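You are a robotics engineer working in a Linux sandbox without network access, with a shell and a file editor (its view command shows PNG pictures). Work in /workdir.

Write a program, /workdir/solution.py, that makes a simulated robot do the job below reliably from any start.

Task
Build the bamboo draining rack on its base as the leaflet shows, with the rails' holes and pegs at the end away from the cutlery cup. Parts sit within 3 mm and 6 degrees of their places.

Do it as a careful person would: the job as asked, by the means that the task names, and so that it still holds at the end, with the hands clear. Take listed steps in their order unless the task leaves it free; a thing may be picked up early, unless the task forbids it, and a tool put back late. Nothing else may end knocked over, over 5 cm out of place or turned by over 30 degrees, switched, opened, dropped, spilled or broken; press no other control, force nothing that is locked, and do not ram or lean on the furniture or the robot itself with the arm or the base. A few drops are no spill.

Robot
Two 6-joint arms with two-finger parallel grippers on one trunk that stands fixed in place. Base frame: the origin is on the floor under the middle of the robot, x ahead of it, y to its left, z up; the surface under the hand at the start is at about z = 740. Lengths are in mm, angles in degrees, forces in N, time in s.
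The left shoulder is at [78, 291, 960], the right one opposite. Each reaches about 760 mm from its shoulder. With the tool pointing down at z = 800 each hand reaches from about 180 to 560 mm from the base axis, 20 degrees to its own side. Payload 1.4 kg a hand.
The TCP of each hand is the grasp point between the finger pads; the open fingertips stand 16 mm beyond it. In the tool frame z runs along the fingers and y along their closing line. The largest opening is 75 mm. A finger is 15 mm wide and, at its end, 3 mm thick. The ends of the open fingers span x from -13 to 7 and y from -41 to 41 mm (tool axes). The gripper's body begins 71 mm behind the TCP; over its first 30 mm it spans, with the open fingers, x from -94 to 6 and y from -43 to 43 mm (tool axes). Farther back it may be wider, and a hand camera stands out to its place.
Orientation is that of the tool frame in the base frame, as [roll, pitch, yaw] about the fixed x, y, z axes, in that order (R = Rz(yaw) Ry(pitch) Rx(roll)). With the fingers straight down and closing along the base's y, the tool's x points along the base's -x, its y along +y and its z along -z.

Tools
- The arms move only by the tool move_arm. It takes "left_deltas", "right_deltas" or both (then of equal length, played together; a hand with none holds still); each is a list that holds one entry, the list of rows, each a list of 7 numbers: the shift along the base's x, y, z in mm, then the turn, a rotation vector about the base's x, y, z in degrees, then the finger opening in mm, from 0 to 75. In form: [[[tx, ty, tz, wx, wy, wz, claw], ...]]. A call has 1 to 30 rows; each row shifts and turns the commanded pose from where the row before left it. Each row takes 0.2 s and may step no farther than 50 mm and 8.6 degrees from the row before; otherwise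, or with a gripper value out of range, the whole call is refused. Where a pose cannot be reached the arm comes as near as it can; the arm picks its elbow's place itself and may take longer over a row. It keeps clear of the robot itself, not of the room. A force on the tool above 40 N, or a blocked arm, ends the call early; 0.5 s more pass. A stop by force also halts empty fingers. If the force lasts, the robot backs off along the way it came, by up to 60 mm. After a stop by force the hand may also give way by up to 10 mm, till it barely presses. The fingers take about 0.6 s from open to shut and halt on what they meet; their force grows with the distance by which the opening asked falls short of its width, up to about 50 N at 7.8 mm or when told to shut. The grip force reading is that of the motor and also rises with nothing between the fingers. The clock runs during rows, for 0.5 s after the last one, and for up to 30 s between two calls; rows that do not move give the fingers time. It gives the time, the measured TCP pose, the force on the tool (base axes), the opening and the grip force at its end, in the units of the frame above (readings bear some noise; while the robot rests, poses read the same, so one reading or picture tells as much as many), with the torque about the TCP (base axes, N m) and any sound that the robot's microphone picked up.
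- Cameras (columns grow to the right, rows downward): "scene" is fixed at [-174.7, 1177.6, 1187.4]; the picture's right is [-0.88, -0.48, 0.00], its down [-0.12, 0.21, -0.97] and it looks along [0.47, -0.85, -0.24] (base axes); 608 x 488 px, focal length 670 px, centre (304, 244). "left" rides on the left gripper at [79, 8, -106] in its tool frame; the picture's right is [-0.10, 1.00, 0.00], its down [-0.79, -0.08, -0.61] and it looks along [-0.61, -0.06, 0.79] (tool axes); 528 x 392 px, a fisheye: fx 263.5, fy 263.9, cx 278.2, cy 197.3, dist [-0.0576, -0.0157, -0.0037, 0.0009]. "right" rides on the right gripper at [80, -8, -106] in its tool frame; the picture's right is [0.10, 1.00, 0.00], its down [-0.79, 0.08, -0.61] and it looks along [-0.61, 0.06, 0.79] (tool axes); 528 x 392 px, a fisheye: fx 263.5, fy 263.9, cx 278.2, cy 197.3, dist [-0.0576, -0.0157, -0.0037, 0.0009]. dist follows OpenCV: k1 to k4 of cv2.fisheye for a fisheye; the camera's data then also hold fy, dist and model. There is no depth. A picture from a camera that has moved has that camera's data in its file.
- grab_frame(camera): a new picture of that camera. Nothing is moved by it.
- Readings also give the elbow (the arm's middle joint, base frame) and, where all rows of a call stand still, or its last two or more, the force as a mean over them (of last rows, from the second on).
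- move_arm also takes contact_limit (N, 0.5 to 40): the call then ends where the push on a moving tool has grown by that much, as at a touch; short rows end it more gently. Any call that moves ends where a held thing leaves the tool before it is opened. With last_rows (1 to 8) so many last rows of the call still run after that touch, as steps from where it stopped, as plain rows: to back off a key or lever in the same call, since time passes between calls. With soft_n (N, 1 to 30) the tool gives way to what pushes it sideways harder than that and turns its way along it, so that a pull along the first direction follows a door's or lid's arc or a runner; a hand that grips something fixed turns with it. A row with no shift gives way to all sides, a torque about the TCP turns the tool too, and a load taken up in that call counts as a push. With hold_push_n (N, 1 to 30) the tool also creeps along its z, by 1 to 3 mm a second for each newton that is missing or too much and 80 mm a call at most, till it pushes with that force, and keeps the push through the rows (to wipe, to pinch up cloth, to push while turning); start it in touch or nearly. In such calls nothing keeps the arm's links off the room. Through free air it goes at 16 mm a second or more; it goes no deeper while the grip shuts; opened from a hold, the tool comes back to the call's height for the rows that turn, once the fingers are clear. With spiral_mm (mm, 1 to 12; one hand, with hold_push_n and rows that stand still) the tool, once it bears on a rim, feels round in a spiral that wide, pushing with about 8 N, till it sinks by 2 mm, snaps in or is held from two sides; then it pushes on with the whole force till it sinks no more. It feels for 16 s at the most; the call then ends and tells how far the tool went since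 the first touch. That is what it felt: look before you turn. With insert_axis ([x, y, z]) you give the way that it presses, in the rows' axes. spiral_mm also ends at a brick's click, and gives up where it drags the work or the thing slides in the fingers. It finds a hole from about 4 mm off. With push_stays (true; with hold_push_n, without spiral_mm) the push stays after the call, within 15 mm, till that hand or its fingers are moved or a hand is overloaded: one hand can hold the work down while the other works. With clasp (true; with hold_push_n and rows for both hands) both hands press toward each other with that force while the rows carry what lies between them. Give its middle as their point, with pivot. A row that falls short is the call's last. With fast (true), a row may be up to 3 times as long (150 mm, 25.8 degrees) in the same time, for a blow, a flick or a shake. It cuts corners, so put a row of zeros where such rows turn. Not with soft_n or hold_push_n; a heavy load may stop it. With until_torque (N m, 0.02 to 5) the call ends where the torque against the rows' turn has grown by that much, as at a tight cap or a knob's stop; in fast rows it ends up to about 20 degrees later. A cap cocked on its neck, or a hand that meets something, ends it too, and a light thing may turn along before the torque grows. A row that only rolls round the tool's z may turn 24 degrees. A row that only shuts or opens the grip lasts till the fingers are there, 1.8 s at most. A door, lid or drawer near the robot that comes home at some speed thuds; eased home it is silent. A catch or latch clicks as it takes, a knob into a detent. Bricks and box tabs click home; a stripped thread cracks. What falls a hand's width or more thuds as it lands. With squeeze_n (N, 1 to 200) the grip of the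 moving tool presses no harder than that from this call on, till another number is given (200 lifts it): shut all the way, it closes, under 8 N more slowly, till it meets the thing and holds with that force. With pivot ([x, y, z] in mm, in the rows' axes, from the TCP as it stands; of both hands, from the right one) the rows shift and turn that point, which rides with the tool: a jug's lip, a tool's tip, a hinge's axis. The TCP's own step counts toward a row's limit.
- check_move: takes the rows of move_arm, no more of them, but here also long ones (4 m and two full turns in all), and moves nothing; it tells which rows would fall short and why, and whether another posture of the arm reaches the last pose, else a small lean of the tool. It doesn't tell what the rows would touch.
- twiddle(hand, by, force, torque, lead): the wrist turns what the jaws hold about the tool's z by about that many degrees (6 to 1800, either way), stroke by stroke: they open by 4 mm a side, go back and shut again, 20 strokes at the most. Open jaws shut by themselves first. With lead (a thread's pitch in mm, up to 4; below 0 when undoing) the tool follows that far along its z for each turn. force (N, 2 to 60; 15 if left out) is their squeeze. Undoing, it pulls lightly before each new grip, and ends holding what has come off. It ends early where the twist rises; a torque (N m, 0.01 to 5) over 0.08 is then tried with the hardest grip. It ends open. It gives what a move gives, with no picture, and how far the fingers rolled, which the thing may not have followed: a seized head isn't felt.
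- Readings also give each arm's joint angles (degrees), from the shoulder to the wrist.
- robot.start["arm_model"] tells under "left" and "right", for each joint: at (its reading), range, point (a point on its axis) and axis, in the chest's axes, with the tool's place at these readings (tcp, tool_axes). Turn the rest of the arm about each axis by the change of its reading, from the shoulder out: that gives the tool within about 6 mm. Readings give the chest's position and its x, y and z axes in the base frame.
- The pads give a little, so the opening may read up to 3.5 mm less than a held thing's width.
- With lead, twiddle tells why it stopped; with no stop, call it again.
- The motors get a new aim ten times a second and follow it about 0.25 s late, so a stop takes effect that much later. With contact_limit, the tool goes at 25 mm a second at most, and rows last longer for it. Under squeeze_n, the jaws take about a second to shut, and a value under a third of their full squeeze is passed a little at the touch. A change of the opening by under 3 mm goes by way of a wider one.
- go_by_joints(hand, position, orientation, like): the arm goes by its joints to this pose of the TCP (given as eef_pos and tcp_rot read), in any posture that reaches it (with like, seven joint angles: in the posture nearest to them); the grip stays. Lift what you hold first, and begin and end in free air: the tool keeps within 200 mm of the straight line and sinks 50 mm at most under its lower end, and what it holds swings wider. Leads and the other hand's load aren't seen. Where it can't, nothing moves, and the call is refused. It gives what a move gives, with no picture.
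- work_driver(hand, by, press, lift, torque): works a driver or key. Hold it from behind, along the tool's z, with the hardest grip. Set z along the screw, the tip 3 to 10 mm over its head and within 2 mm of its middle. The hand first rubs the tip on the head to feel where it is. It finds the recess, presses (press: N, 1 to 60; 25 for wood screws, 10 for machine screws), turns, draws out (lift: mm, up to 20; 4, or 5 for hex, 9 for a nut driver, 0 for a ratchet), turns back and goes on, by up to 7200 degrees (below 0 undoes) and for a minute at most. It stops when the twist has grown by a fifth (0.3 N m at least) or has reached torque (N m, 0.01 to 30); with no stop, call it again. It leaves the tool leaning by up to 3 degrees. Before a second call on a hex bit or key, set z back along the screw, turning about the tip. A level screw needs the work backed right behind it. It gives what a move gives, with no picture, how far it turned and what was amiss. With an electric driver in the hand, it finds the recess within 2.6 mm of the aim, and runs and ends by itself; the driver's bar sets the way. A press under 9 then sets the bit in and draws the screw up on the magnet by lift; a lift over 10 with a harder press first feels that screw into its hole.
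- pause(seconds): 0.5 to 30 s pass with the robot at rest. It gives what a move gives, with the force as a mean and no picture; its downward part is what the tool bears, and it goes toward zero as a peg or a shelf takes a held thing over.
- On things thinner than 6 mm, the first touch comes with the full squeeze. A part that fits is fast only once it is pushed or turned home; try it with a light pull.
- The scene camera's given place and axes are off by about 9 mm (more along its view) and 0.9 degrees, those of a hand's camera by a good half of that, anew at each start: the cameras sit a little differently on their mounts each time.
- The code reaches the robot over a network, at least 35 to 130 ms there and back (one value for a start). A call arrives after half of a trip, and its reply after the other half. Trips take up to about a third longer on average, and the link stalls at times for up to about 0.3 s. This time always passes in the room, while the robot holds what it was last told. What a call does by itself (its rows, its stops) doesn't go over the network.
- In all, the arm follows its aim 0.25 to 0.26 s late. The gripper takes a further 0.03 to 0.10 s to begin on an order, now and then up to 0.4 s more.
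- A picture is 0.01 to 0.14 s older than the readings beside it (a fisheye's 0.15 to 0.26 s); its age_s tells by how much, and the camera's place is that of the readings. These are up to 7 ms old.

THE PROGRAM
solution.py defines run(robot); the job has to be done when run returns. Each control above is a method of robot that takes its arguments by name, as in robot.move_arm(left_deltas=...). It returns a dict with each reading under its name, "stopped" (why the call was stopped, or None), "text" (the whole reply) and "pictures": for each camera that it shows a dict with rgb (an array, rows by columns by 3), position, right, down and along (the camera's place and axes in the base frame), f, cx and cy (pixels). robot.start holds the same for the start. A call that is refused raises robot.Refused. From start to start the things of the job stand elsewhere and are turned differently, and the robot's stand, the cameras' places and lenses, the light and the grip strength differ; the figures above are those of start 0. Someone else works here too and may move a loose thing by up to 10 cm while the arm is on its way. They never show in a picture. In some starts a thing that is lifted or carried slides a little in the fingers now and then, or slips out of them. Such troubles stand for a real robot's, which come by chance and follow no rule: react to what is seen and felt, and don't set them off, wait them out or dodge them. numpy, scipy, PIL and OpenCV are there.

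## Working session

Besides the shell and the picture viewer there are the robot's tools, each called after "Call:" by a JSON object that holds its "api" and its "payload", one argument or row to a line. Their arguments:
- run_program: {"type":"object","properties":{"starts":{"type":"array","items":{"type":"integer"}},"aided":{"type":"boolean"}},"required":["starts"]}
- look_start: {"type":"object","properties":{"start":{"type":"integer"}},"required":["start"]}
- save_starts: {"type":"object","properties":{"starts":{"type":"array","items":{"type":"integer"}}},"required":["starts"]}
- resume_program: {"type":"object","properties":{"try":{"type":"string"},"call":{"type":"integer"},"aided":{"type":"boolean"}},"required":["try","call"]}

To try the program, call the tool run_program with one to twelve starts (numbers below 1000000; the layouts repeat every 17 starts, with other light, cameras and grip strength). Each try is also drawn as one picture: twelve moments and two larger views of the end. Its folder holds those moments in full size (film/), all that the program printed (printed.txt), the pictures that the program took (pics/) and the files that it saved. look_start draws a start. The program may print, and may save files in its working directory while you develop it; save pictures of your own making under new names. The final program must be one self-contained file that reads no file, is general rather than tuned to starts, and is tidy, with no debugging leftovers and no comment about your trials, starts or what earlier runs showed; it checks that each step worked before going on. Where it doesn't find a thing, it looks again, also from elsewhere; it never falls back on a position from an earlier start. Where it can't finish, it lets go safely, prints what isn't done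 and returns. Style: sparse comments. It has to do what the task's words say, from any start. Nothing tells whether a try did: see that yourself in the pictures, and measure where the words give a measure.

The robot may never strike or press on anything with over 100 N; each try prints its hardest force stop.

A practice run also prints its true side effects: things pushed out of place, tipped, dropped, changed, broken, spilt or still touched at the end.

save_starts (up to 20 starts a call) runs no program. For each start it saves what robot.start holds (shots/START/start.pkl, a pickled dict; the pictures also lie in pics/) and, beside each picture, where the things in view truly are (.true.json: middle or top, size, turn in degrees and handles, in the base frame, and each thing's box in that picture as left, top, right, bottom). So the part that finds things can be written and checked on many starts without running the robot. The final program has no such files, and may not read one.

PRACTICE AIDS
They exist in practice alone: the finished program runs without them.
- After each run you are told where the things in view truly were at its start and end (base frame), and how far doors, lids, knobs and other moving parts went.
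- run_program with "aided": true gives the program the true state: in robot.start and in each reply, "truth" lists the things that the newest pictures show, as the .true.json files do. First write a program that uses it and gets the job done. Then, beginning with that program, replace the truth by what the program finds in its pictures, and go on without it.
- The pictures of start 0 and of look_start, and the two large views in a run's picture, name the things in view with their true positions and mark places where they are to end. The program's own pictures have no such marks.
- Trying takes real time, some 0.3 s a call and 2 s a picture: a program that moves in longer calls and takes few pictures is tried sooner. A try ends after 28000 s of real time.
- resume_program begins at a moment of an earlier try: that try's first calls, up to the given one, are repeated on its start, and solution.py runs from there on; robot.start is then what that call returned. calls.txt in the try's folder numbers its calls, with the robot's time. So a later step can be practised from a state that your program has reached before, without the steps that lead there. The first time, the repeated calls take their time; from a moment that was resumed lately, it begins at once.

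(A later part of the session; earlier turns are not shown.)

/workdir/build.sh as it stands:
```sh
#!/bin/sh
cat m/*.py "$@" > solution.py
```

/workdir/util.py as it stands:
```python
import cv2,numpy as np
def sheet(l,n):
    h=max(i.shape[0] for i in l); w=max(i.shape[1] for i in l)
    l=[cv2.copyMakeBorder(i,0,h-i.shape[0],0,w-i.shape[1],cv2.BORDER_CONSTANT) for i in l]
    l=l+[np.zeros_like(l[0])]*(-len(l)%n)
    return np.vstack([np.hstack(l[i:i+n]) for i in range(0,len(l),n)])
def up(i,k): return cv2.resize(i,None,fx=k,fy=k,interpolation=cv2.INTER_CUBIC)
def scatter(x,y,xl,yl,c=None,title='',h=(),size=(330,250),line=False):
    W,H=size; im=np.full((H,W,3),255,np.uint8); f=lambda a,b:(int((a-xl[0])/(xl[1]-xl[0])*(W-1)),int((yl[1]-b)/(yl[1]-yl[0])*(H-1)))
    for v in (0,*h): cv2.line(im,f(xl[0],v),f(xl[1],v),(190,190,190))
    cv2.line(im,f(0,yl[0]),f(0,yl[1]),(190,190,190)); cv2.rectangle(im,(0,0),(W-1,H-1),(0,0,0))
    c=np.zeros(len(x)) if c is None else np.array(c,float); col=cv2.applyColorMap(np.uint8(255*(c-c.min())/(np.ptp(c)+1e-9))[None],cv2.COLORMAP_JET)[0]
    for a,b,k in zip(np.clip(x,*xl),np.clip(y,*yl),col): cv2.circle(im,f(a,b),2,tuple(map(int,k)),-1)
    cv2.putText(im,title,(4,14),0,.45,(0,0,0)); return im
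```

Call:
{"api": "run_program", "payload": {
  "starts": [200,201,202,203,204,205,206,207,208,209,210,211]
}}

```text
start 200: the program ran to its end; ended at 554 s after 282 calls; force stops 0; side effects: none; picture: runs/023_start200/film.png
truly, at the start (base frame, mm): bamboo end piece middle [278.0, -131.0, 774.0], turned 71.0 degrees; drilled bamboo rail middle [413.0, 233.0, 768.0], turned 163.0 degrees; brown peg middle [469.0, -190.0, 794.0], turned 90.0 degrees; brown peg middle [524.0, -190.0, 794.0], turned 90.0 degrees; brown peg middle [469.0, -240.0, 794.0], turned 90.0 degrees; bamboo end piece middle [621.0, -297.0, 762.0], turned -71.0 degrees; drilled bamboo rail middle [412.0, 359.0, 768.0], turned -6.0 degrees; brown peg middle [524.0, -240.0, 794.0], turned 90.0 degrees; brown peg middle [469.0, -290.0, 794.0], turned 90.0 degrees; brown peg middle [524.0, -290.0, 794.0], turned 90.0 degrees; cutlery cup middle [314.0, -310.0, 794.0], turned -90.0 degrees; cup divider middle [389.0, -310.0, 804.0], turned -90.0 degrees; rack base middle [424.0, 15.0, 760.0], turned -90.0 degrees; white parts board middle [404.0, 15.0, 755.0], turned -90.0 degrees; rack leaflet middle [683.0, 48.0, 873.0], turned -91.0 degrees
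truly, at the end (base frame, mm): bamboo end piece middle [425.0, -109.0, 778.0], turned 0.0 degrees; drilled bamboo rail middle [467.0, 16.0, 797.0], turned -90.0 degrees; brown peg middle [467.0, 61.0, 837.0], turned 120.0 degrees; brown peg middle [467.0, 106.0, 837.0], turned 123.0 degrees; brown peg middle [467.0, 16.0, 837.0], turned 105.0 degrees; bamboo end piece middle [425.0, 141.0, 778.0], turned 0.0 degrees; drilled bamboo rail middle [382.0, 16.0, 797.0], turned -90.0 degrees; brown peg middle [382.0, 16.0, 837.0], turned 90.0 degrees; brown peg middle [382.0, 106.0, 837.0], turned 135.0 degrees; brown peg middle [382.0, 60.0, 837.0], turned 165.0 degrees; cutlery cup middle [425.0, -53.0, 798.0], turned 90.0 degrees; cup divider middle [425.0, -53.0, 812.0], turned 0.0 degrees; red napkin middle [612.0, 530.0, 755.0], its own corners [[661.0, 568.0, 741.0], [715.0, 516.0, 741.0], [564.0, 431.0, 746.0], [530.0, 632.0, 741.0]], 35% lying open
the rack is built

start 201: the program ran to its end; ended at 550 s after 268 calls; force stops 0; side effects: none; picture: runs/023_start201/film.png
truly, at the start (base frame, mm): bamboo end piece middle [263.0, -69.0, 774.0], turned 180.0 degrees; drilled bamboo rail middle [354.0, 325.0, 768.0], turned 0.0 degrees; brown peg middle [419.0, -90.0, 794.0], turned 90.0 degrees; brown peg middle [474.0, -90.0, 794.0], turned 90.0 degrees; brown peg middle [419.0, -140.0, 794.0], turned 90.0 degrees; bamboo end piece middle [289.0, -140.0, 774.0], turned 180.0 degrees; drilled bamboo rail middle [354.0, 400.0, 768.0], turned 0.0 degrees; brown peg middle [474.0, -140.0, 794.0], turned 90.0 degrees; brown peg middle [419.0, -190.0, 794.0], turned 90.0 degrees; brown peg middle [474.0, -190.0, 794.0], turned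 90.0 degrees; cutlery cup middle [226.0, -219.0, 794.0], turned 121.0 degrees; cup divider middle [339.0, -210.0, 804.0], turned -90.0 degrees; rack base middle [374.0, 115.0, 760.0], turned -90.0 degrees; white parts board middle [354.0, 115.0, 755.0], turned -90.0 degrees; rack leaflet middle [661.0, 102.0, 873.0], turned -97.0 degrees
truly, at the end (base frame, mm): bamboo end piece middle [375.0, 240.0, 778.0], turned -180.0 degrees; drilled bamboo rail middle [333.0, 114.0, 797.0], turned -90.0 degrees; brown peg middle [417.0, 205.0, 837.0], turned 123.0 degrees; brown peg middle [417.0, 160.0, 837.0], turned 121.0 degrees; brown peg middle [417.0, 115.0, 837.0], turned 135.0 degrees; bamboo end piece middle [375.0, -10.0, 778.0], turned 0.0 degrees; drilled bamboo rail middle [417.0, 115.0, 797.0], turned -90.0 degrees; brown peg middle [334.0, 204.0, 837.0], turned 120.0 degrees; brown peg middle [333.0, 159.0, 837.0], turned 135.0 degrees; brown peg middle [334.0, 114.0, 837.0], turned 150.0 degrees; cutlery cup middle [374.0, 46.0, 798.0], turned -90.0 degrees; cup divider middle [375.0, 46.0, 812.0], turned 0.0 degrees; rack base middle [374.0, 115.0, 760.0], turned -90.0 degrees; white parts board middle [354.0, 115.0, 755.0], turned -90.0 degrees; red napkin middle [562.0, 630.0, 755.0], its own corners [[611.0, 668.0, 741.0], [665.0, 616.0, 741.0], [514.0, 531.0, 746.0], [480.0, 732.0, 741.0]], 35% lying open
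the rack is built

start 202: the program ran to its end; ended at 558 s after 277 calls; force stops 0; side effects: none; picture: runs/023_start202/film.png
truly, at the start (base frame, mm): bamboo end piece middle [526.0, -334.0, 762.0], turned -11.0 degrees; drilled bamboo rail middle [404.0, 275.0, 768.0], turned 0.0 degrees; brown peg middle [469.0, -140.0, 794.0], turned 90.0 degrees; brown peg middle [524.0, -140.0, 794.0], turned 90.0 degrees; brown peg middle [469.0, -190.0, 794.0], turned 90.0 degrees; bamboo end piece middle [302.0, -151.0, 774.0], turned 180.0 degrees; drilled bamboo rail middle [404.0, 350.0, 768.0], turned 0.0 degrees; brown peg middle [524.0, -190.0, 794.0], turned 90.0 degrees; brown peg middle [469.0, -240.0, 794.0], turned 90.0 degrees; brown peg middle [524.0, -240.0, 794.0], turned 90.0 degrees; cutlery cup middle [314.0, -260.0, 794.0], turned -90.0 degrees; cup divider middle [389.0, -260.0, 804.0], turned -90.0 degrees; white parts board middle [404.0, 65.0, 755.0], turned -90.0 degrees; rack base middle [424.0, 65.0, 760.0], turned -90.0 degrees
truly, at the end (base frame, mm): bamboo end piece middle [425.0, -59.0, 778.0], turned 0.0 degrees; drilled bamboo rail middle [467.0, 66.0, 797.0], turned -90.0 degrees; brown peg middle [467.0, 156.0, 837.0], turned 121.0 degrees; brown peg middle [468.0, 66.0, 837.0], turned 135.0 degrees; brown peg middle [467.0, 111.0, 837.0], turned 105.0 degrees; bamboo end piece middle [425.0, 191.0, 778.0], turned 0.0 degrees; drilled bamboo rail middle [383.0, 66.0, 797.0], turned -90.0 degrees; brown peg middle [383.0, 111.0, 837.0], turned 135.0 degrees; brown peg middle [383.0, 156.0, 837.0], turned 138.0 degrees; brown peg middle [383.0, 66.0, 837.0], turned 150.0 degrees; cutlery cup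 middle [424.0, -2.0, 798.0], turned -90.0 degrees; cup divider middle [424.0, -2.0, 812.0], turned 180.0 degrees; rack base middle [424.0, 65.0, 760.0], turned -90.0 degrees; white parts board middle [404.0, 65.0, 755.0], turned -90.0 degrees; red napkin middle [612.0, 580.0, 755.0], its own corners [[661.0, 619.0, 741.0], [715.0, 566.0, 741.0], [564.0, 481.0, 746.0], [530.0, 682.0, 741.0]], 35% lying open
the rack is built

start 203: the program ran to its end; ended at 546 s after 281 calls; force stops 0; side effects: none; picture: runs/023_start203/film.png
truly, at the start (base frame, mm): bamboo end piece middle [389.0, -185.0, 774.0], turned 180.0 degrees; drilled bamboo rail middle [454.0, 225.0, 768.0], turned 0.0 degrees; brown peg middle [519.0, -190.0, 794.0], turned 90.0 degrees; brown peg middle [574.0, -190.0, 794.0], turned 90.0 degrees; brown peg middle [519.0, -240.0, 794.0], turned 90.0 degrees; bamboo end piece middle [290.0, -174.0, 762.0], turned -87.0 degrees; drilled bamboo rail middle [421.0, 294.0, 768.0], turned 14.0 degrees; brown peg middle [574.0, -240.0, 794.0], turned 90.0 degrees; brown peg middle [519.0, -290.0, 794.0], turned 90.0 degrees; brown peg middle [574.0, -290.0, 794.0], turned 90.0 degrees; cutlery cup middle [364.0, -310.0, 794.0], turned -90.0 degrees; cup divider middle [439.0, -310.0, 804.0], turned -90.0 degrees; rack base middle [474.0, 15.0, 760.0], turned -90.0 degrees; white parts board middle [454.0, 15.0, 755.0], turned -90.0 degrees
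truly, at the end (base frame, mm): bamboo end piece middle [475.0, -110.0, 778.0], turned 180.0 degrees; drilled bamboo rail middle [433.0, 15.0, 797.0], turned -90.0 degrees; brown peg middle [517.0, 105.0, 837.0], turned 121.0 degrees; brown peg middle [517.0, 60.0, 837.0], turned 105.0 degrees; brown peg middle [434.0, 60.0, 837.0], turned 135.0 degrees; bamboo end piece middle [475.0, 140.0, 778.0], turned 0.0 degrees; drilled bamboo rail middle [517.0, 15.0, 797.0], turned -90.0 degrees; brown peg middle [433.0, 105.0, 837.0], turned 135.0 degrees; brown peg middle [518.0, 15.0, 837.0], turned 120.0 degrees; brown peg middle [433.0, 15.0, 837.0], turned 105.0 degrees; cutlery cup middle [475.0, -52.0, 798.0], turned -90.0 degrees; cup divider middle [475.0, -52.0, 812.0], turned 0.0 degrees
the rack is built

start 204: the program ran to its end; ended at 586 s after 289 calls; force stops 0; side effects: none; picture: runs/023_start204/film.png
truly, at the start (base frame, mm): bamboo end piece middle [388.0, -109.0, 774.0], turned 1.0 degrees; drilled bamboo rail middle [454.0, 325.0, 768.0], turned 0.0 degrees; brown peg middle [519.0, -90.0, 794.0], turned 90.0 degrees; brown peg middle [574.0, -90.0, 794.0], turned 90.0 degrees; brown peg middle [519.0, -140.0, 794.0], turned 90.0 degrees; bamboo end piece middle [617.0, -212.0, 762.0], turned 93.0 degrees; drilled bamboo rail middle [492.0, 408.0, 768.0], turned -15.0 degrees; brown peg middle [574.0, -140.0, 794.0], turned 90.0 degrees; brown peg middle [519.0, -190.0, 794.0], turned 90.0 degrees; brown peg middle [574.0, -190.0, 794.0], turned 90.0 degrees; cutlery cup middle [364.0, -210.0, 794.0], turned -90.0 degrees; cup divider middle [439.0, -210.0, 804.0], turned -90.0 degrees; rack base middle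 [474.0, 115.0, 760.0], turned -90.0 degrees; white parts board middle [454.0, 115.0, 755.0], turned -90.0 degrees; rack leaflet middle [724.0, 92.0, 873.0], turned -91.0 degrees
truly, at the end (base frame, mm): bamboo end piece middle [475.0, 240.0, 778.0], turned 0.0 degrees; drilled bamboo rail middle [517.0, 115.0, 797.0], turned -90.0 degrees; brown peg middle [518.0, 205.0, 837.0], turned 120.0 degrees; brown peg middle [433.0, 205.0, 837.0], turned 77.0 degrees; brown peg middle [517.0, 160.0, 837.0], turned 104.0 degrees; bamboo end piece middle [475.0, -10.0, 778.0], turned 180.0 degrees; drilled bamboo rail middle [433.0, 116.0, 797.0], turned -90.0 degrees; brown peg middle [517.0, 115.0, 837.0], turned 90.0 degrees; brown peg middle [434.0, 161.0, 837.0], turned 90.0 degrees; brown peg middle [434.0, 116.0, 837.0], turned 105.0 degrees; cutlery cup middle [475.0, 47.0, 798.0], turned -90.0 degrees; cup divider middle [475.0, 47.0, 812.0], turned -180.0 degrees; rack base middle [475.0, 115.0, 760.0], turned -90.0 degrees; white parts board middle [454.0, 115.0, 755.0], turned -90.0 degrees
the rack is built

start 205: the program ran to its end; ended at 610 s after 306 calls; force stops 0; side effects: none; picture: runs/023_start205/film.png
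truly, at the start (base frame, mm): bamboo end piece middle [284.0, 39.0, 774.0], turned 65.0 degrees; drilled bamboo rail middle [404.0, 225.0, 768.0], turned 0.0 degrees; brown peg middle [469.0, -190.0, 794.0], turned 90.0 degrees; brown peg middle [524.0, -190.0, 794.0], turned 90.0 degrees; brown peg middle [469.0, -240.0, 794.0], turned 90.0 degrees; bamboo end piece middle [517.0, -385.0, 770.0], turned -35.0 degrees; drilled bamboo rail middle [435.0, 360.0, 768.0], turned -3.0 degrees; brown peg middle [524.0, -240.0, 794.0], turned 90.0 degrees; brown peg middle [469.0, -290.0, 794.0], turned 90.0 degrees; brown peg middle [524.0, -290.0, 794.0], turned 90.0 degrees; cutlery cup middle [314.0, -310.0, 794.0], turned -90.0 degrees; cup divider middle [389.0, -310.0, 804.0], turned -90.0 degrees; rack base middle [424.0, 15.0, 760.0], turned -90.0 degrees; white parts board middle [404.0, 15.0, 755.0], turned -90.0 degrees; rack leaflet middle [692.0, 100.0, 873.0], turned -94.0 degrees
truly, at the end (base frame, mm): bamboo end piece middle [425.0, 141.0, 778.0], turned 180.0 degrees; drilled bamboo rail middle [382.0, 16.0, 797.0], turned -90.0 degrees; brown peg middle [467.0, 15.0, 837.0], turned 105.0 degrees; brown peg middle [467.0, 106.0, 837.0], turned 121.0 degrees; brown peg middle [382.0, 16.0, 837.0], turned 90.0 degrees; bamboo end piece middle [425.0, -109.0, 778.0], turned 0.0 degrees; drilled bamboo rail middle [467.0, 15.0, 797.0], turned -90.0 degrees; brown peg middle [383.0, 106.0, 837.0], turned 135.0 degrees; brown peg middle [467.0, 61.0, 837.0], turned 149.0 degrees; brown peg middle [382.0, 61.0, 837.0], turned 165.0 degrees; cutlery cup middle [424.0, -53.0, 798.0], turned -90.0 degrees; cup divider middle [424.0, -53.0, 812.0], turned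 0.0 degrees; red napkin middle [612.0, 530.0, 755.0], its own corners [[661.0, 568.0, 741.0], [715.0, 516.0, 741.0], [564.0, 431.0, 746.0], [530.0, 632.0, 741.0]], 35% lying open
the cup isn't where it was
the rack is built

start 206: the program ran to its end; ended at 563 s after 276 calls; force stops 0; side effects: none; picture: runs/023_start206/film.png
truly, at the start (base frame, mm): bamboo end piece middle [371.0, -395.0, 762.0], turned -12.0 degrees; drilled bamboo rail middle [454.0, 225.0, 768.0], turned 0.0 degrees; brown peg middle [519.0, -190.0, 794.0], turned 90.0 degrees; brown peg middle [574.0, -190.0, 794.0], turned 90.0 degrees; brown peg middle [519.0, -240.0, 794.0], turned 90.0 degrees; bamboo end piece middle [277.0, -239.0, 762.0], turned -96.0 degrees; drilled bamboo rail middle [454.0, 300.0, 768.0], turned 0.0 degrees; brown peg middle [574.0, -240.0, 794.0], turned 90.0 degrees; brown peg middle [519.0, -290.0, 794.0], turned 90.0 degrees; brown peg middle [574.0, -290.0, 794.0], turned 90.0 degrees; cutlery cup middle [364.0, -310.0, 794.0], turned -90.0 degrees; cup divider middle [439.0, -310.0, 804.0], turned -90.0 degrees; rack base middle [474.0, 15.0, 760.0], turned -90.0 degrees; white parts board middle [454.0, 15.0, 755.0], turned -90.0 degrees
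truly, at the end (base frame, mm): bamboo end piece middle [475.0, -110.0, 778.0], turned 0.0 degrees; drilled bamboo rail middle [432.0, 15.0, 797.0], turned -90.0 degrees; brown peg middle [517.0, 61.0, 837.0], turned 121.0 degrees; brown peg middle [517.0, 106.0, 837.0], turned 120.0 degrees; brown peg middle [433.0, 15.0, 837.0], turned 135.0 degrees; bamboo end piece middle [474.0, 140.0, 778.0], turned 0.0 degrees; drilled bamboo rail middle [517.0, 16.0, 797.0], turned -90.0 degrees; brown peg middle [432.0, 105.0, 837.0], turned 135.0 degrees; brown peg middle [516.0, 16.0, 837.0], turned 105.0 degrees; brown peg middle [432.0, 60.0, 837.0], turned 150.0 degrees; cutlery cup middle [475.0, -53.0, 798.0], turned 90.0 degrees; cup divider middle [475.0, -53.0, 812.0], turned 0.0 degrees
the rack is built

start 207: the program ran to its end; ended at 611 s after 302 calls; force stops 0; side effects: none; picture: runs/023_start207/film.png
truly, at the start (base frame, mm): bamboo end piece middle [297.0, -116.0, 774.0], turned -74.0 degrees; drilled bamboo rail middle [404.0, 275.0, 768.0], turned 0.0 degrees; brown peg middle [469.0, -140.0, 794.0], turned 90.0 degrees; brown peg middle [524.0, -140.0, 794.0], turned 90.0 degrees; brown peg middle [469.0, -190.0, 794.0], turned 90.0 degrees; bamboo end piece middle [497.0, -346.0, 746.0], turned -163.0 degrees; drilled bamboo rail middle [366.0, 348.0, 768.0], turned 171.0 degrees; brown peg middle [524.0, -190.0, 794.0], turned 90.0 degrees; brown peg middle [469.0, -240.0, 794.0], turned 90.0 degrees; brown peg middle [524.0, -240.0, 794.0], turned 90.0 degrees; cutlery cup middle [314.0, -260.0, 794.0], turned -90.0 degrees; cup divider middle [389.0, -260.0, 804.0], turned -90.0 degrees; rack base middle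 [424.0, 65.0, 760.0], turned -90.0 degrees; white parts board middle [404.0, 65.0, 755.0], turned -90.0 degrees; rack leaflet middle [701.0, -6.0, 873.0], turned -84.0 degrees
truly, at the end (base frame, mm): bamboo end piece middle [425.0, -60.0, 778.0], turned 180.0 degrees; drilled bamboo rail middle [384.0, 64.0, 797.0], turned -90.0 degrees; brown peg middle [468.0, 155.0, 837.0], turned 120.0 degrees; brown peg middle [468.0, 65.0, 837.0], turned 134.0 degrees; brown peg middle [468.0, 110.0, 837.0], turned 105.0 degrees; bamboo end piece middle [425.0, 190.0, 778.0], turned 180.0 degrees; drilled bamboo rail middle [467.0, 65.0, 797.0], turned -90.0 degrees; brown peg middle [383.0, 109.0, 837.0], turned 150.0 degrees; brown peg middle [383.0, 154.0, 837.0], turned 135.0 degrees; brown peg middle [384.0, 65.0, 837.0], turned 149.0 degrees; cutlery cup middle [424.0, -3.0, 798.0], turned -90.0 degrees; cup divider middle [424.0, -3.0, 812.0], turned 180.0 degrees; rack base middle [425.0, 65.0, 760.0], turned -90.0 degrees; red napkin middle [612.0, 580.0, 755.0], its own corners [[661.0, 618.0, 741.0], [715.0, 566.0, 741.0], [564.0, 481.0, 746.0], [530.0, 682.0, 741.0]], 35% lying open; white parts board middle [404.0, 65.0, 755.0], turned -90.0 degrees
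the rack is built

start 208: the program ran to its end; ended at 572 s after 283 calls; force stops 0; side effects: none; picture: runs/023_start208/film.png
truly, at the start (base frame, mm): bamboo end piece middle [339.0, -35.0, 774.0], turned 180.0 degrees; drilled bamboo rail middle [404.0, 375.0, 768.0], turned 0.0 degrees; brown peg middle [469.0, -40.0, 794.0], turned 90.0 degrees; brown peg middle [524.0, -40.0, 794.0], turned 90.0 degrees; brown peg middle [469.0, -90.0, 794.0], turned 90.0 degrees; bamboo end piece middle [268.0, 233.0, 774.0], turned -82.0 degrees; drilled bamboo rail middle [455.0, 456.0, 768.0], turned 168.0 degrees; brown peg middle [524.0, -90.0, 794.0], turned 90.0 degrees; brown peg middle [469.0, -140.0, 794.0], turned 90.0 degrees; brown peg middle [524.0, -140.0, 794.0], turned 90.0 degrees; cutlery cup middle [314.0, -160.0, 794.0], turned -90.0 degrees; cup divider middle [389.0, -160.0, 804.0], turned -90.0 degrees; rack base middle [424.0, 165.0, 760.0], turned -90.0 degrees; white parts board middle [404.0, 165.0, 755.0], turned -90.0 degrees
truly, at the end (base frame, mm): bamboo end piece middle [425.0, 290.0, 778.0], turned -180.0 degrees; drilled bamboo rail middle [383.0, 165.0, 797.0], turned -90.0 degrees; brown peg middle [468.0, 255.0, 837.0], turned 135.0 degrees; brown peg middle [468.0, 210.0, 837.0], turned 120.0 degrees; brown peg middle [467.0, 165.0, 837.0], turned 135.0 degrees; bamboo end piece middle [425.0, 40.0, 778.0], turned 0.0 degrees; drilled bamboo rail middle [467.0, 165.0, 797.0], turned -90.0 degrees; brown peg middle [383.0, 255.0, 837.0], turned 121.0 degrees; brown peg middle [383.0, 210.0, 837.0], turned 134.0 degrees; brown peg middle [383.0, 164.0, 837.0], turned 122.0 degrees; cutlery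 cup middle [425.0, 96.0, 798.0], turned -90.0 degrees; cup divider middle [426.0, 96.0, 812.0], turned 0.0 degrees; rack base middle [425.0, 165.0, 760.0], turned -90.0 degrees; white parts board middle [404.0, 165.0, 755.0], turned -90.0 degrees
the rack is built

start 209: the program ran to its end; ended at 547 s after 270 calls; force stops 0; side effects: none; picture: runs/023_start209/film.png
truly, at the start (base frame, mm): bamboo end piece middle [446.0, -221.0, 774.0], turned 5.0 degrees; drilled bamboo rail middle [354.0, 325.0, 768.0], turned 0.0 degrees; brown peg middle [419.0, -90.0, 794.0], turned 90.0 degrees; brown peg middle [474.0, -90.0, 794.0], turned 90.0 degrees; brown peg middle [419.0, -140.0, 794.0], turned 90.0 degrees; bamboo end piece middle [289.0, -140.0, 774.0], turned 180.0 degrees; drilled bamboo rail middle [385.0, 406.0, 768.0], turned 171.0 degrees; brown peg middle [474.0, -140.0, 794.0], turned 90.0 degrees; brown peg middle [419.0, -190.0, 794.0], turned 90.0 degrees; brown peg middle [474.0, -190.0, 794.0], turned 90.0 degrees; cutlery cup middle [264.0, -210.0, 794.0], turned -90.0 degrees; cup divider middle [339.0, -210.0, 804.0], turned -90.0 degrees; rack base middle [374.0, 115.0, 760.0], turned -90.0 degrees; white parts board middle [354.0, 115.0, 755.0], turned -90.0 degrees; rack leaflet middle [663.0, 112.0, 873.0], turned -80.0 degrees
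truly, at the end (base frame, mm): bamboo end piece middle [375.0, 240.0, 778.0], turned 0.0 degrees; drilled bamboo rail middle [333.0, 115.0, 797.0], turned -90.0 degrees; brown peg middle [417.0, 205.0, 837.0], turned 120.0 degrees; brown peg middle [417.0, 160.0, 837.0], turned 135.0 degrees; brown peg middle [417.0, 115.0, 837.0], turned 135.0 degrees; bamboo end piece middle [375.0, -10.0, 778.0], turned -180.0 degrees; drilled bamboo rail middle [417.0, 115.0, 797.0], turned -90.0 degrees; brown peg middle [333.0, 205.0, 837.0], turned 120.0 degrees; brown peg middle [333.0, 159.0, 837.0], turned 135.0 degrees; brown peg middle [333.0, 114.0, 837.0], turned 150.0 degrees; cutlery cup middle [375.0, 46.0, 798.0], turned -90.0 degrees; cup divider middle [375.0, 46.0, 812.0], turned -180.0 degrees; rack base middle [374.0, 115.0, 760.0], turned -90.0 degrees; white parts board middle [354.0, 115.0, 755.0], turned -90.0 degrees; red napkin middle [562.0, 630.0, 755.0], its own corners [[611.0, 668.0, 741.0], [665.0, 616.0, 741.0], [514.0, 531.0, 746.0], [480.0, 732.0, 741.0]], 35% lying open
the rack is built

start 210: the program ran to its end; ended at 655 s after 302 calls; force stops 0; side effects: none; picture: runs/023_start210/film.png
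truly, at the start (base frame, mm): bamboo end piece middle [301.0, -178.0, 774.0], turned 99.0 degrees; drilled bamboo rail middle [404.0, 175.0, 768.0], turned 0.0 degrees; brown peg middle [469.0, -240.0, 794.0], turned 90.0 degrees; brown peg middle [524.0, -240.0, 794.0], turned 90.0 degrees; brown peg middle [469.0, -290.0, 794.0], turned 90.0 degrees; bamboo end piece middle [432.0, -281.0, 774.0], turned -86.0 degrees; drilled bamboo rail middle [418.0, 270.0, 768.0], turned -176.0 degrees; brown peg middle [524.0, -290.0, 794.0], turned 90.0 degrees; brown peg middle [469.0, -340.0, 794.0], turned 90.0 degrees; brown peg middle [524.0, -340.0, 794.0], turned 90.0 degrees; cutlery cup middle [314.0, -360.0, 794.0], turned -90.0 degrees; cup divider middle [389.0, -360.0, 804.0], turned -90.0 degrees; rack base middle [424.0, -35.0, 760.0], turned -90.0 degrees; white parts board middle [404.0, -35.0, 755.0], turned -90.0 degrees
truly, at the end (base frame, mm): bamboo end piece middle [424.0, -159.0, 778.0], turned 0.0 degrees; drilled bamboo rail middle [382.0, -35.0, 797.0], turned -90.0 degrees; brown peg middle [382.0, -35.0, 837.0], turned 90.0 degrees; brown peg middle [382.0, 56.0, 837.0], turned 120.0 degrees; brown peg middle [467.0, 11.0, 837.0], turned 105.0 degrees; bamboo end piece middle [424.0, 91.0, 778.0], turned 0.0 degrees; drilled bamboo rail middle [466.0, -34.0, 797.0], turned -90.0 degrees; brown peg middle [467.0, 56.0, 837.0], turned 135.0 degrees; brown peg middle [382.0, 10.0, 837.0], turned 105.0 degrees; brown peg middle [466.0, -34.0, 837.0], turned 105.0 degrees; cutlery cup middle [424.0, -102.0, 798.0], turned 90.0 degrees; cup divider middle [423.0, -103.0, 812.0], turned 0.0 degrees; red napkin middle [612.0, 480.0, 755.0],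 its own corners [[661.0, 518.0, 741.0], [715.0, 466.0, 741.0], [564.0, 381.0, 746.0], [530.0, 582.0, 741.0]], 35% lying open; white parts board middle [404.0, -35.0, 755.0], turned -90.0 degrees; rack base middle [424.0, -35.0, 760.0], turned -90.0 degrees
the end piece slipped out of the right hand
no rail can be grasped
no rail can be grasped
the rack is built

start 211: the program ran to its end; ended at 566 s after 290 calls; force stops 0; side effects: none; picture: runs/023_start211/film.png
truly, at the start (base frame, mm): bamboo end piece middle [538.0, -307.0, 746.0], turned 95.0 degrees; drilled bamboo rail middle [354.0, 275.0, 768.0], turned 0.0 degrees; brown peg middle [419.0, -140.0, 794.0], turned 90.0 degrees; brown peg middle [474.0, -140.0, 794.0], turned 90.0 degrees; brown peg middle [419.0, -190.0, 794.0], turned 90.0 degrees; bamboo end piece middle [274.0, -150.0, 774.0], turned 13.0 degrees; drilled bamboo rail middle [321.0, 427.0, 768.0], turned 56.0 degrees; brown peg middle [474.0, -190.0, 794.0], turned 90.0 degrees; brown peg middle [419.0, -240.0, 794.0], turned 90.0 degrees; brown peg middle [474.0, -240.0, 794.0], turned 90.0 degrees; cutlery cup middle [244.0, -267.0, 794.0], turned -169.0 degrees; cup divider middle [339.0, -260.0, 804.0], turned -90.0 degrees; rack base middle [374.0, 65.0, 760.0], turned -90.0 degrees; white parts board middle [354.0, 65.0, 755.0], turned -90.0 degrees; rack leaflet middle [637.0, 32.0, 873.0], turned -91.0 degrees
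truly, at the end (base frame, mm): bamboo end piece middle [375.0, 190.0, 778.0], turned 0.0 degrees; drilled bamboo rail middle [417.0, 65.0, 797.0], turned -90.0 degrees; brown peg middle [418.0, 156.0, 837.0], turned 120.0 degrees; brown peg middle [418.0, 110.0, 837.0], turned 120.0 degrees; brown peg middle [418.0, 65.0, 837.0], turned 120.0 degrees; bamboo end piece middle [375.0, -60.0, 778.0], turned 0.0 degrees; drilled bamboo rail middle [333.0, 65.0, 797.0], turned -90.0 degrees; brown peg middle [333.0, 109.0, 837.0], turned 150.0 degrees; brown peg middle [334.0, 155.0, 837.0], turned 135.0 degrees; brown peg middle [334.0, 64.0, 837.0], turned 165.0 degrees; cutlery cup middle [374.0, -3.0, 798.0], turned 90.0 degrees; cup divider middle [375.0, -3.0, 812.0], turned 180.0 degrees; red napkin middle [562.0, 580.0, 755.0], its own corners [[611.0, 618.0, 741.0], [665.0, 566.0, 741.0], [514.0, 481.0, 746.0], [480.0, 682.0, 741.0]], 35% lying open; rack base middle [375.0, 65.0, 760.0], turned -90.0 degrees; white parts board middle [354.0, 65.0, 755.0], turned -90.0 degrees
the rack is built
```

View /workdir/runs/023_start210/film.png

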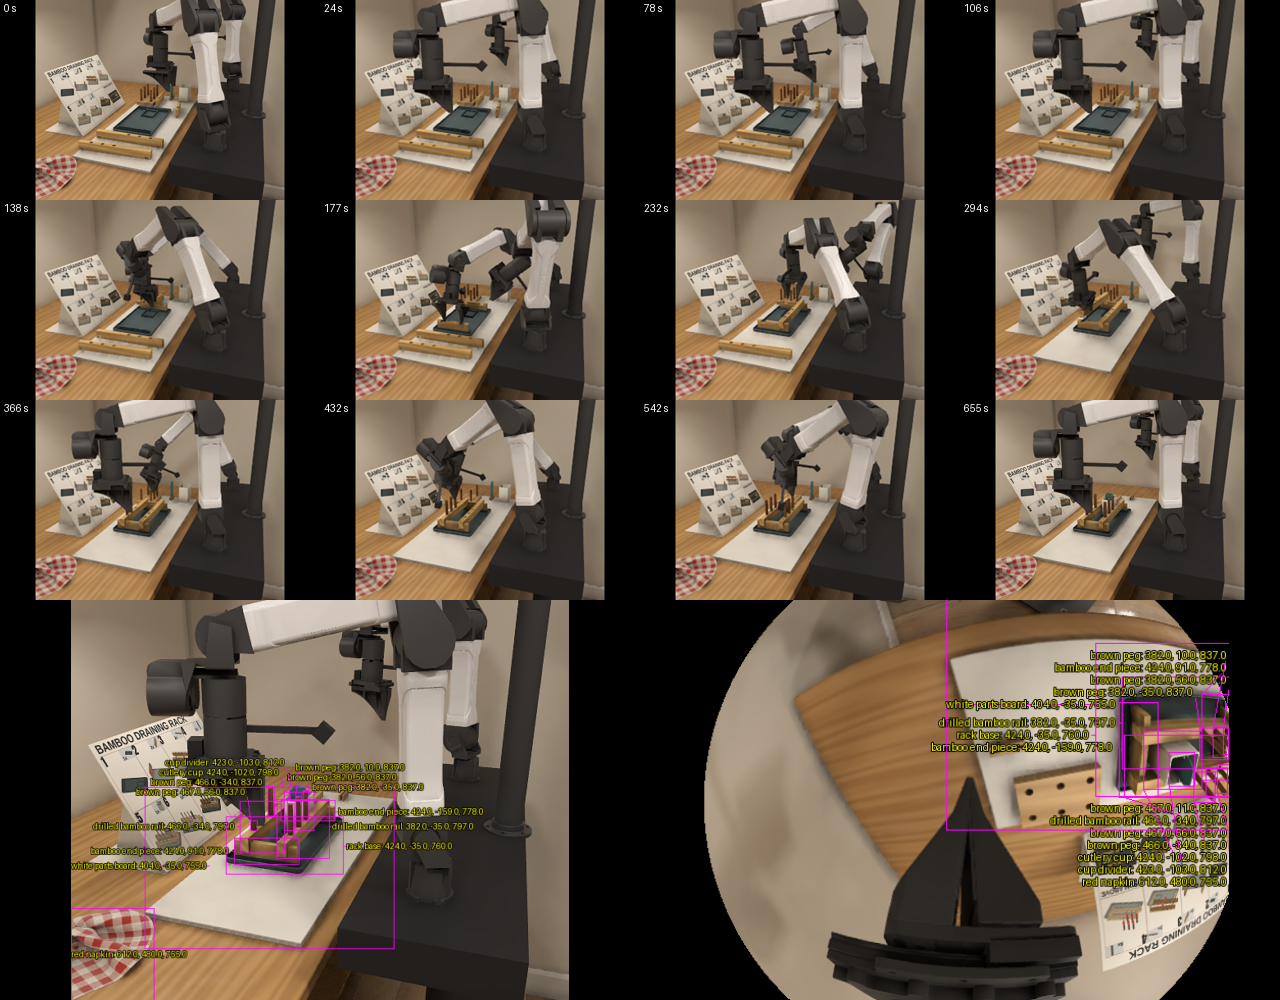

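```bash
cd /workdir && cp solution.py solution_final_023.py && ls runs/023_start210 runs/023_start210/film && ls runs/023_start210/pics | wc -l && cat runs/023_start210/printed.txt && cut -c1-150 runs/023_start210/calls.txt | sed -n 1,12p; cat dev/hooks.py dev/full.py
```

```text
runs/023_start210:
calls.txt
film
film.png
pics
printed.txt
solution.py

runs/023_start210/film:
00_0s.png
01_24s.png
02_78s.png
03_106s.png
04_138s.png
05_177s.png
06_232s.png
07_294s.png
08_366s.png
09_432s.png
10_542s.png
11_655s.png
210
the end piece slipped out of the right hand
no rail can be grasped
no rail can be grasped
the rack is built
1 1.6 s grab_frame
2 1.9 s grab_frame
3 2.1 s grab_frame
4 2.3 s grab_frame
5 5.0 s move_arm
6 7.1 s move_arm
7 7.2 s grab_frame
8 7.5 s grab_frame
9 10.1 s move_arm
10 10.3 s grab_frame
11 12.7 s move_arm
12 12.9 s grab_frame


import os as _os, pickle as _pickle, time as _time
np.set_printoptions(precision=2, suppress=True, linewidth=190)
cv2.setNumThreads(1)
LOG = []
class Spy:
    def __init__(self, robot):
        self.robot, self.start, self.Refused = robot, robot.start, robot.Refused
        self.last = robot.start; self.n = 0; self.truth = robot.start.get("truth")
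    def __getattr__(self, name):
        def call(**k):
            r = getattr(self.robot, name)(**k)
            self.n += 1
            if name != "grab_frame": self.last = r
            else: self.truth = r.get("truth")
            if r.get("stopped"): print("STOP", self.n, r["stopped"])
            e = {a: b for a, b in r.items() if a != "pictures"}
            if name == "grab_frame":
                p = dict(r["pictures"][k["camera"]]); p["rgb"] = cv2.imencode(".png", p["rgb"])[1]; e["pic"] = p
            LOG.append((name, k, e))
            return r
        return call
def dump(robot):
    st = dict(robot.start); st["pictures"] = {h: dict(p) for h, p in st.get("pictures", {}).items()}
    _pickle.dump((st, LOG), open("log.pkl", "wb"))
    print("cpu %.0f s, sim %.0f s, calls %d" % (_time.process_time(), robot.last["time"], robot.n))
_look = Cell.look
def _spylook(self, arm):
    v = _look(self, arm)
    LOG[-1][2].update(T=v.T, hand=arm.hand, white=arm.white, fit=v.fit, gfit=getattr(v, "grip_fit", None), tcp=arm.tcp(), width=arm.width,
                      bodies=[(b.kind, b.T, b is arm.held) for b in self.fixtures + self.parts])
    if v.fit < .3: print("weak view", len(LOG), round(v.fit, 2))
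    return v
Cell.look = _spylook
_play = Arm.play
def _spyplay(self, path, *a, **k):
    t0 = self.tcp()
    r = _play(self, path, *a, **k)
    if len(path): LOG[-1][2].update(hand=self.hand, t0=t0, want=self.stand() @ fk(self.hand, path[-1]), got=self.tcp())
    return r
Arm.play = _spyplay
def save(cell, robot):
    arms = [{k: v for k, v in a.__dict__.items() if k not in ("robot", "held", "lens", "grasp")} for a in cell.arms]
    parts = [(p.kind, p.T, p.doubt, p.place and p.place.name) for p in cell.parts]
    _pickle.dump((arms, parts, cell.base.T, cell.base.doubt, cell.leaflet.T), open("state%d.pkl" % robot.n, "wb"))
def restore(cell, path):
    arms, parts, cell.base.T, cell.base.doubt, cell.leaflet.T = _pickle.load(open(path, "rb")); cell.leaflet.shape = LEAFLET
    for a, d in zip(cell.arms, arms): a.__dict__.update(d)
    for kind, T, doubt, name in parts:
        cell.parts.append(Body(kind, SHAPES[kind], T, doubt)); cell.parts[-1].place = next((p for p in PLACES if p.name == name), None)
_step = Builder.step
def _spystep(self, *a):
    robot = self.arms[0].robot; save(self, robot); note("\n@%d %.0fs" % (robot.n, robot.last["time"]))
    return _step(self, *a)
Builder.step = _spystep
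NOTES = open("notes.txt", "w")
def note(*a):
    print(*[x.round(1) if isinstance(x, np.ndarray) else round(float(x), 2) if isinstance(x, (float, np.floating)) else x for x in a], end=" ", file=NOTES, flush=True)
def _wrap(cls, name, after=None, before=None):
    f = getattr(cls, name)
    def g(self, *a, **k):
        if before: before(self, *a)
        r = f(self, *a, **k)
        if after: after(self, r, *a)
        return r
    setattr(cls, name, g)
def _desc(h):
    T = h.T @ h.grasp.T; return '%s t%d y%d' % (h.arm.hand[0], np.degrees(np.arctan2(-T[2, 0], -T[2, 2])), np.degrees(np.arctan2(-T[0, 1], T[1, 1])))
_wrap(Planner, "choose", lambda s, r, *a: r[2] and note(r[1].name, r[2][0].grasp.width, ">".join(map(_desc, r[2]))))
_wrap(Cell, "examine", lambda s, r, pl, v: s.parts and s.parts[-1].kind == pl.kind and np.linalg.norm(offset(s.parts[-1].T, s.seat(pl))[:3]) < 25 and (note("ok%.1f" % s.parts[-1].fit[0]) if r else note("EX", s.parts[-1].fit[0], offset(s.parts[-1].T, s.seat(pl)))))
_wrap(Cell, "take_stock", lambda s, r, *a: note("stock", len(a[0]), "missing", [k for k in SHAPES if s.missing(k)]))
_G = {}
def _g1(s, r, arm, views):
    d = offset(inv(_G[0] @ inv(arm.grip)), np.eye(4))
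    for n, k, e in LOG[-len(views):]: e["bodies"] = [(b.kind, b.T, b is arm.held) for b in s.fixtures + s.parts]
    if np.abs(d).max() > 2 or len(views) < 2: note("GRIP%d" % len(views), len(LOG), d[[0, 2, 4]])
_wrap(Cell, "find_grip", _g1, lambda s, arm, view: _G.update({0: arm.grip}))
_follow = Arm.follow
def _spyfollow(self, path, speed=.8, *a, **k):
    _follow(self, path, speed, *a, **k)
    if speed == .05: e = LOG[-1][2]; note("*%.0f,%.0f" % tuple(offset(e["got"], e["want"])[:2]))
Arm.follow = _spyfollow
_tinit = Trouble.__init__
def _spytrouble(self, *a):
    _tinit(self, *a); note("\nTROUBLE", len(LOG), *a); _G["n"] = _G.get("n", 0) + 1
    if _G["n"] > MAXT: raise KeyError("enough")
MAXT = 4
Trouble.__init__ = _spytrouble

_merit = merit
def merit(part, views, bodies, reach, share=0.42):
    r = _merit(part, views, bodies, reach, share)
    part.fit = ((r + share * (part.shown + 5)) / part.shown if r != -part.shown else -1, part.shown, 0)
    return r
def run(robot):
    robot = Spy(robot)
    try:
        b = Builder(robot); b.build(); b.leave()
        note("\nOPEN:", [p.name for p in b.open_places()])
    except KeyError: pass
    except Exception:
        import traceback; note(traceback.format_exc()[-700:]); print("exception")
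    finally:
        dump(robot)
```

```bash
cd /workdir && ./build.sh dev/hooks.py dev/full.py && cat n2.sh && head -c 1500 t31.py
```

```text
#!/bin/sh
./nt.sh $1 ${2:-260} | sed -E 's/ ok0\.[5-9] //g; s/@[0-9]+ [fn]p[123] 12 [lr][0-9]+>[lr][0-9]+//g; s/stock 4 missing \[\]//g; s/runs.[0-9]+_start//; s/\*-?[0-2],-?[0-2] ?/*/g; s/GRIP2 [0-9]+ \[-?[0-3][.0-9]* -?[0-3][.0-9]* -?[0-3][.0-9]*\]//g; s/stock ([0-9]+) missing /s\1/g; s/ +/ /g'
exec(open('dev/lib.py').read())
run,a,b,kind=sys.argv[1].replace('_','_start'),int(sys.argv[2]),int(sys.argv[3]),sys.argv[4]
st,L=load(run); o=origin(int(run.split('start')[1]))
for i,(n,k,e) in enumerate(L[a-1:b],a):
    if 'T' in e:
        B=[(T,h) for kk,T,h in e['bodies'] if kk.startswith(kind)]
        tr=[t for t in e['truth'] or [] if KIND.get(t['name'],'').startswith(kind)]
        if not B: continue
        T=min(B,key=lambda b:np.linalg.norm(b[0][:3,3]-e['tcp'][:3,3])-1000*b[1])[0]
        t=min(tr,key=lambda t:np.linalg.norm(t['centre']-o-T[:3,3]),default=None)
        print(i,e['hand'][0],'fit%.2f'%e['fit'],'tcp',e['tcp'][:3,3].round(1),'w',e['width'],'part',T[:3,3].round(1),int(bearing(T[:3,0])),'true',t and (t['centre']-o,t['yaw'],t['tilt']))
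```

Call:
{"api": "run_program", "payload": {
  "starts": [210],
  "aided": true
}}

```text
start 210: the program ran to its end; ended at 638 s after 295 calls; force stops 0; side effects: none; picture: runs/024_start210/film.png
truly, at the start (base frame, mm): bamboo end piece middle [301.0, -178.0, 774.0], turned 99.0 degrees; drilled bamboo rail middle [404.0, 175.0, 768.0], turned 0.0 degrees; brown peg middle [469.0, -240.0, 794.0], turned 90.0 degrees; brown peg middle [524.0, -240.0, 794.0], turned 90.0 degrees; brown peg middle [469.0, -290.0, 794.0], turned 90.0 degrees; bamboo end piece middle [432.0, -281.0, 774.0], turned -86.0 degrees; drilled bamboo rail middle [418.0, 270.0, 768.0], turned -176.0 degrees; brown peg middle [524.0, -290.0, 794.0], turned 90.0 degrees; brown peg middle [469.0, -340.0, 794.0], turned 90.0 degrees; brown peg middle [524.0, -340.0, 794.0], turned 90.0 degrees; cutlery cup middle [314.0, -360.0, 794.0], turned -90.0 degrees; cup divider middle [389.0, -360.0, 804.0], turned -90.0 degrees; rack base middle [424.0, -35.0, 760.0], turned -90.0 degrees; white parts board middle [404.0, -35.0, 755.0], turned -90.0 degrees
truly, at the end (base frame, mm): bamboo end piece middle [425.0, -160.0, 778.0], turned 0.0 degrees; drilled bamboo rail middle [466.0, -35.0, 797.0], turned -90.0 degrees; brown peg middle [382.0, -34.0, 837.0], turned 90.0 degrees; brown peg middle [382.0, 55.0, 837.0], turned 120.0 degrees; brown peg middle [466.0, 10.0, 837.0], turned 105.0 degrees; bamboo end piece middle [424.0, 90.0, 778.0], turned 0.0 degrees; drilled bamboo rail middle [382.0, -35.0, 797.0], turned -90.0 degrees; brown peg middle [466.0, 55.0, 837.0], turned 135.0 degrees; brown peg middle [382.0, 10.0, 837.0], turned 105.0 degrees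; brown peg middle [466.0, -35.0, 837.0], turned 105.0 degrees; cutlery cup middle [425.0, -103.0, 798.0], turned 90.0 degrees; cup divider middle [425.0, -103.0, 812.0], turned 0.0 degrees; red napkin middle [612.0, 480.0, 755.0], its own corners [[661.0, 518.0, 741.0], [715.0, 466.0, 741.0], [564.0, 381.0, 746.0], [530.0, 582.0, 741.0]], 35% lying open; white parts board middle [404.0, -35.0, 755.0], turned -90.0 degrees; rack base middle [424.0, -35.0, 760.0], turned -90.0 degrees
cpu 90 s, sim 638 s, calls 295
```

```bash
cd /workdir && ./build.sh && cmp solution.py solution_final_023.py; cat runs/024_start210/notes.txt | cut -c1-200 | head -8; awk '{printf "%s:%s%s ", $1,$2,substr($4,1,1)}' runs/023_start210/calls.txt | cut -c1-1900; echo; ls runs/023_start210/pics | grep png | tr '\n' ' ' | cut -c1-900; cat runs/023_start210/pics/$(ls runs/023_start210/pics | grep json | sed -n 30p) | head -c 900; cat dev/lib.py | head -30
```

```text
stock 8 missing [] 
@24 29s right end piece 12 r t0 y99>r t0 y0 GRIP2 36 [ 0.5 -3.1 -0.4] *-0,-1 ok0.5 
@44 93s left end piece 62.4 r t20 y4>r t19 y90 *1,-1 ok0.7 
@64 134s far rail 20 l t30 y0>l t29 y-90 *-1,1 ok0.8 
@83 185s near rail 20 l t0 y3>l t84 y-52>r t-35 y-52>r t-63 y-67>l t-46 y112>l t9 y-89 *0,1 ok0.7 
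@129 293s far peg 1 12 r t29 y0>r t29 y44 *-1,-0 ok0.7 
@148 333s far peg 2 12 r t19 y0>r t20 y15 *1,1 *-0,-1 ok0.8 
@169 379s far peg 3 12 r t19 y0>r t20 y15 *1,-1 *1,-1 ok0.7 
1:1.6g 2:1.9g 3:2.1g 4:2.3g 5:5.0m 6:7.1m 7:7.2g 8:7.5g 9:10.1m 10:10.3g 11:12.7m 12:12.9g 13:15.0m 14:17.9m 15:18.0g 16:18.4g 17:21.0m 18:21.2g 19:23.6m 20:23.8g 21:26.1m 22:26.3g 23:28.8m 24:28.9g 25:63.2m 26:63.3g 27:66.0m 28:66.1g 29:67.6m 30:68.9m 31:71.6m 32:73.7m 33:78.1m 34:78.3g 35:82.1m 36:82.3g 37:86.2m 38:90.5m 39:90.7g 40:93.8m 41:94.0g 42:105.6m 43:110.3m 44:110.4g 45:112.9m 46:113.1g 47:114.6m 48:115.8m 49:118.1m 50:123.4m 51:128.1m 52:128.2g 53:128.4g 54:130.8m 55:133.6m 56:135.4m 57:136.5m 58:137.7m 59:139.9m 60:140.0g 61:140.2g 62:145.9m 63:148.6m 64:148.7g 65:151.1m 66:151.2g 67:153.0m 68:155.3m 69:162.3m 70:163.1m 71:167.6m 72:167.7g 73:167.9g 74:170.2m 75:173.0m 76:174.7m 77:175.7m 78:177.0m 79:178.8m 80:178.9g 81:179.1g 82:191.4m 83:194.1m 84:194.2g 85:196.9m 86:197.0g 87:198.4m 88:200.4m 89:206.2m 90:211.3m 91:211.4g 92:211.6g 93:214.3m 94:217.1m 95:219.2m 96:220.2m 97:221.9m 98:223.9m 99:224.1g 100:224.2g 101:232.1m 102:237.0m 103:238.7m 104:238.8g 105:242.6m 106:242.8g 107:246.7m 108:250.0m 109:250.1g 110:253.8m 111:254.0g 112:261.3m 113:261.4g 114:265.3m 115:265.4g 116:269.7m 117:273.4m 118:273.5g 119:277.2m 120:277.4g 121:281.2m 122:281.4g 123:283.9m 124:284.1g 125:285.6m 126:287.7m 127:294.4m 128:295.3m 129:299.0m 130:299.1g 131:299.3g 132:301.8m 133:304.7m 134:306.7m 135:307.8m 136:309.4m 137:311.5m 138:311.6g 139:311.8g 140:321.6m 141:324.5m 142:324.6g 143:326.9m 144:327.1g 145:328.5m 146:330.5m 147:335.8m 148:339.6m 149:339.8g 150:340.0g 151:342.6m 152:345.5m 153:347.5m 154:348.6m 155:349.8m 156:351.9m 157:352.0g 158:352.2g 159:358.9m 160:363.7m 161:363.8g 162:366.1m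 163:366.3g 164:367.8m 165:369.9m 166:374.9m 167:379.3m 168:379.5g 169:380.0g 170:382.2m 171:385.1m 172:387.1m 173:388.1m 174:389.8m 175:392.0m 176:392.2g 177:392.8g 178:399.3m 179:403.6m 180:403.7g 181:406.0m 182:406.2g 183:407.5m 184:409.5m 185:415.1m 186:419.6m 187:419.8g 

000_left.png 000_right.png 000_scene.png 001_left.png 002_right.png 003_left.png 004_right.png 008_left.png 009_left.png 011_left.png 014_left.png 018_right.png 019_right.png 021_right.png 024_right.png 026_right.png 029_right.png 032_right.png 034_right.png 042_right.png 044_right.png 048_left.png 051_left.png 055_right.png 058_right.png 065_right.png 066_left.png 075_right.png 076_left.png 080_right.png 082_right.png 090_right.png 091_left.png 099_right.png 100_left.png 104_left.png 106_left.png 112_left.png 113_right.png 121_left.png 122_right.png 127_left.png 129_left.png 133_right.png 135_right.png 138_right.png 140_right.png 143_left.png 146_left.png 148_left.png 150_left.png 157_left.png 158_right.png 166_left.png 167_right.png 170_right.png 172_right.png 178_right.png 179_left.png 187_right.png 188_left.png 191_right.png 194_right.png 199_right.png 200_left.png 208_right.png 209_
{"position": [320.3, -298.3, 907.4], "right": [-0.168, 0.9856, -0.0212], "down": [0.5321, 0.1087, 0.8397], "along": [0.8299, 0.1298, -0.5426], "f": 263.5, "cx": 278.2, "cy": 197.3, "fy": 263.9, "dist": [-0.0576, -0.0157, -0.0037, 0.0009], "model": "fisheye", "age_s": 0.181}import os,glob,sys,pickle,time,json
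os.environ['OPENBLAS_NUM_THREADS']='1'
sys.path.insert(0,'/workdir')
for f in sorted(glob.glob('/workdir/m/*.py')): exec(compile(open(f).read(),f,'exec'))
from util import *
cv2.setNumThreads(1)
np.set_printoptions(precision=2,suppress=True,linewidth=190)
def campose(p):
    R=np.c_[p['right'],p['down'],p['along']]; u,_,v=np.linalg.svd(R); return pose(p['position'],u@v)
def rd(r,h): return pose(r[h+'_eef_pos'],Rotation.from_euler('xyz',r[h+'_tcp_rot'],degrees=True).as_matrix())
KIND={'bamboo end piece':'end piece','drilled bamboo rail':'rail','brown peg':'peg','cutlery cup':'cup','cup divider':'divider'}
def truth0(s):
    d={}
    for f in glob.glob(f'/workdir/shots/{s%17}/pics/*.true.json'):
        j=json.load(open(f)); j=j if isinstance(j,list) else j.get('things',j)
        for t in j: d[(t['name'],tuple(t.get('centre',t.get('middle',[0]))))]=t
    return list(d.values())
def origin(s): return np.array([*[t for t in truth0(s) if t['name']=='rack base'][0]['centre'][:2],0.])
class Fake:
    Refused=ValueError
    def __init__(s,st): s.start=st; s.T={h:rd(st,h) for h in HANDS}; s.r=dict(st); s.q={h:ik(h,s.T[h]) for h in HANDS}
    def move_arm(s,**k):
        for h in HANDS:
            for r in k.get(h+'_deltas',[[]])[0]:
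                assert np.linalg.norm(r[:3])<50 and np.linalg.norm(r[3:6])<8.6
                s.T[h]=nudged(s.T[h],np.array(r[:6])); q=ik(h,s.T[h]); s.q[h]=np.clip(s.q[h],q-STICTION,q+STICTION); T=fk(h,s.q[h])
                s.r.update({h+'_eef_pos':T[:3,3],h+'_tcp_rot':Rotation.from_matrix(T[:3,:3]).as_euler('xyz',True),h+'_gripper_width':r[6],'stopped':None,'text':'','time':s.r['time']+.2})
        s.r['time']+=.6
        return dict(s.r)
    def grab_frame(s,camera): return s.start
```

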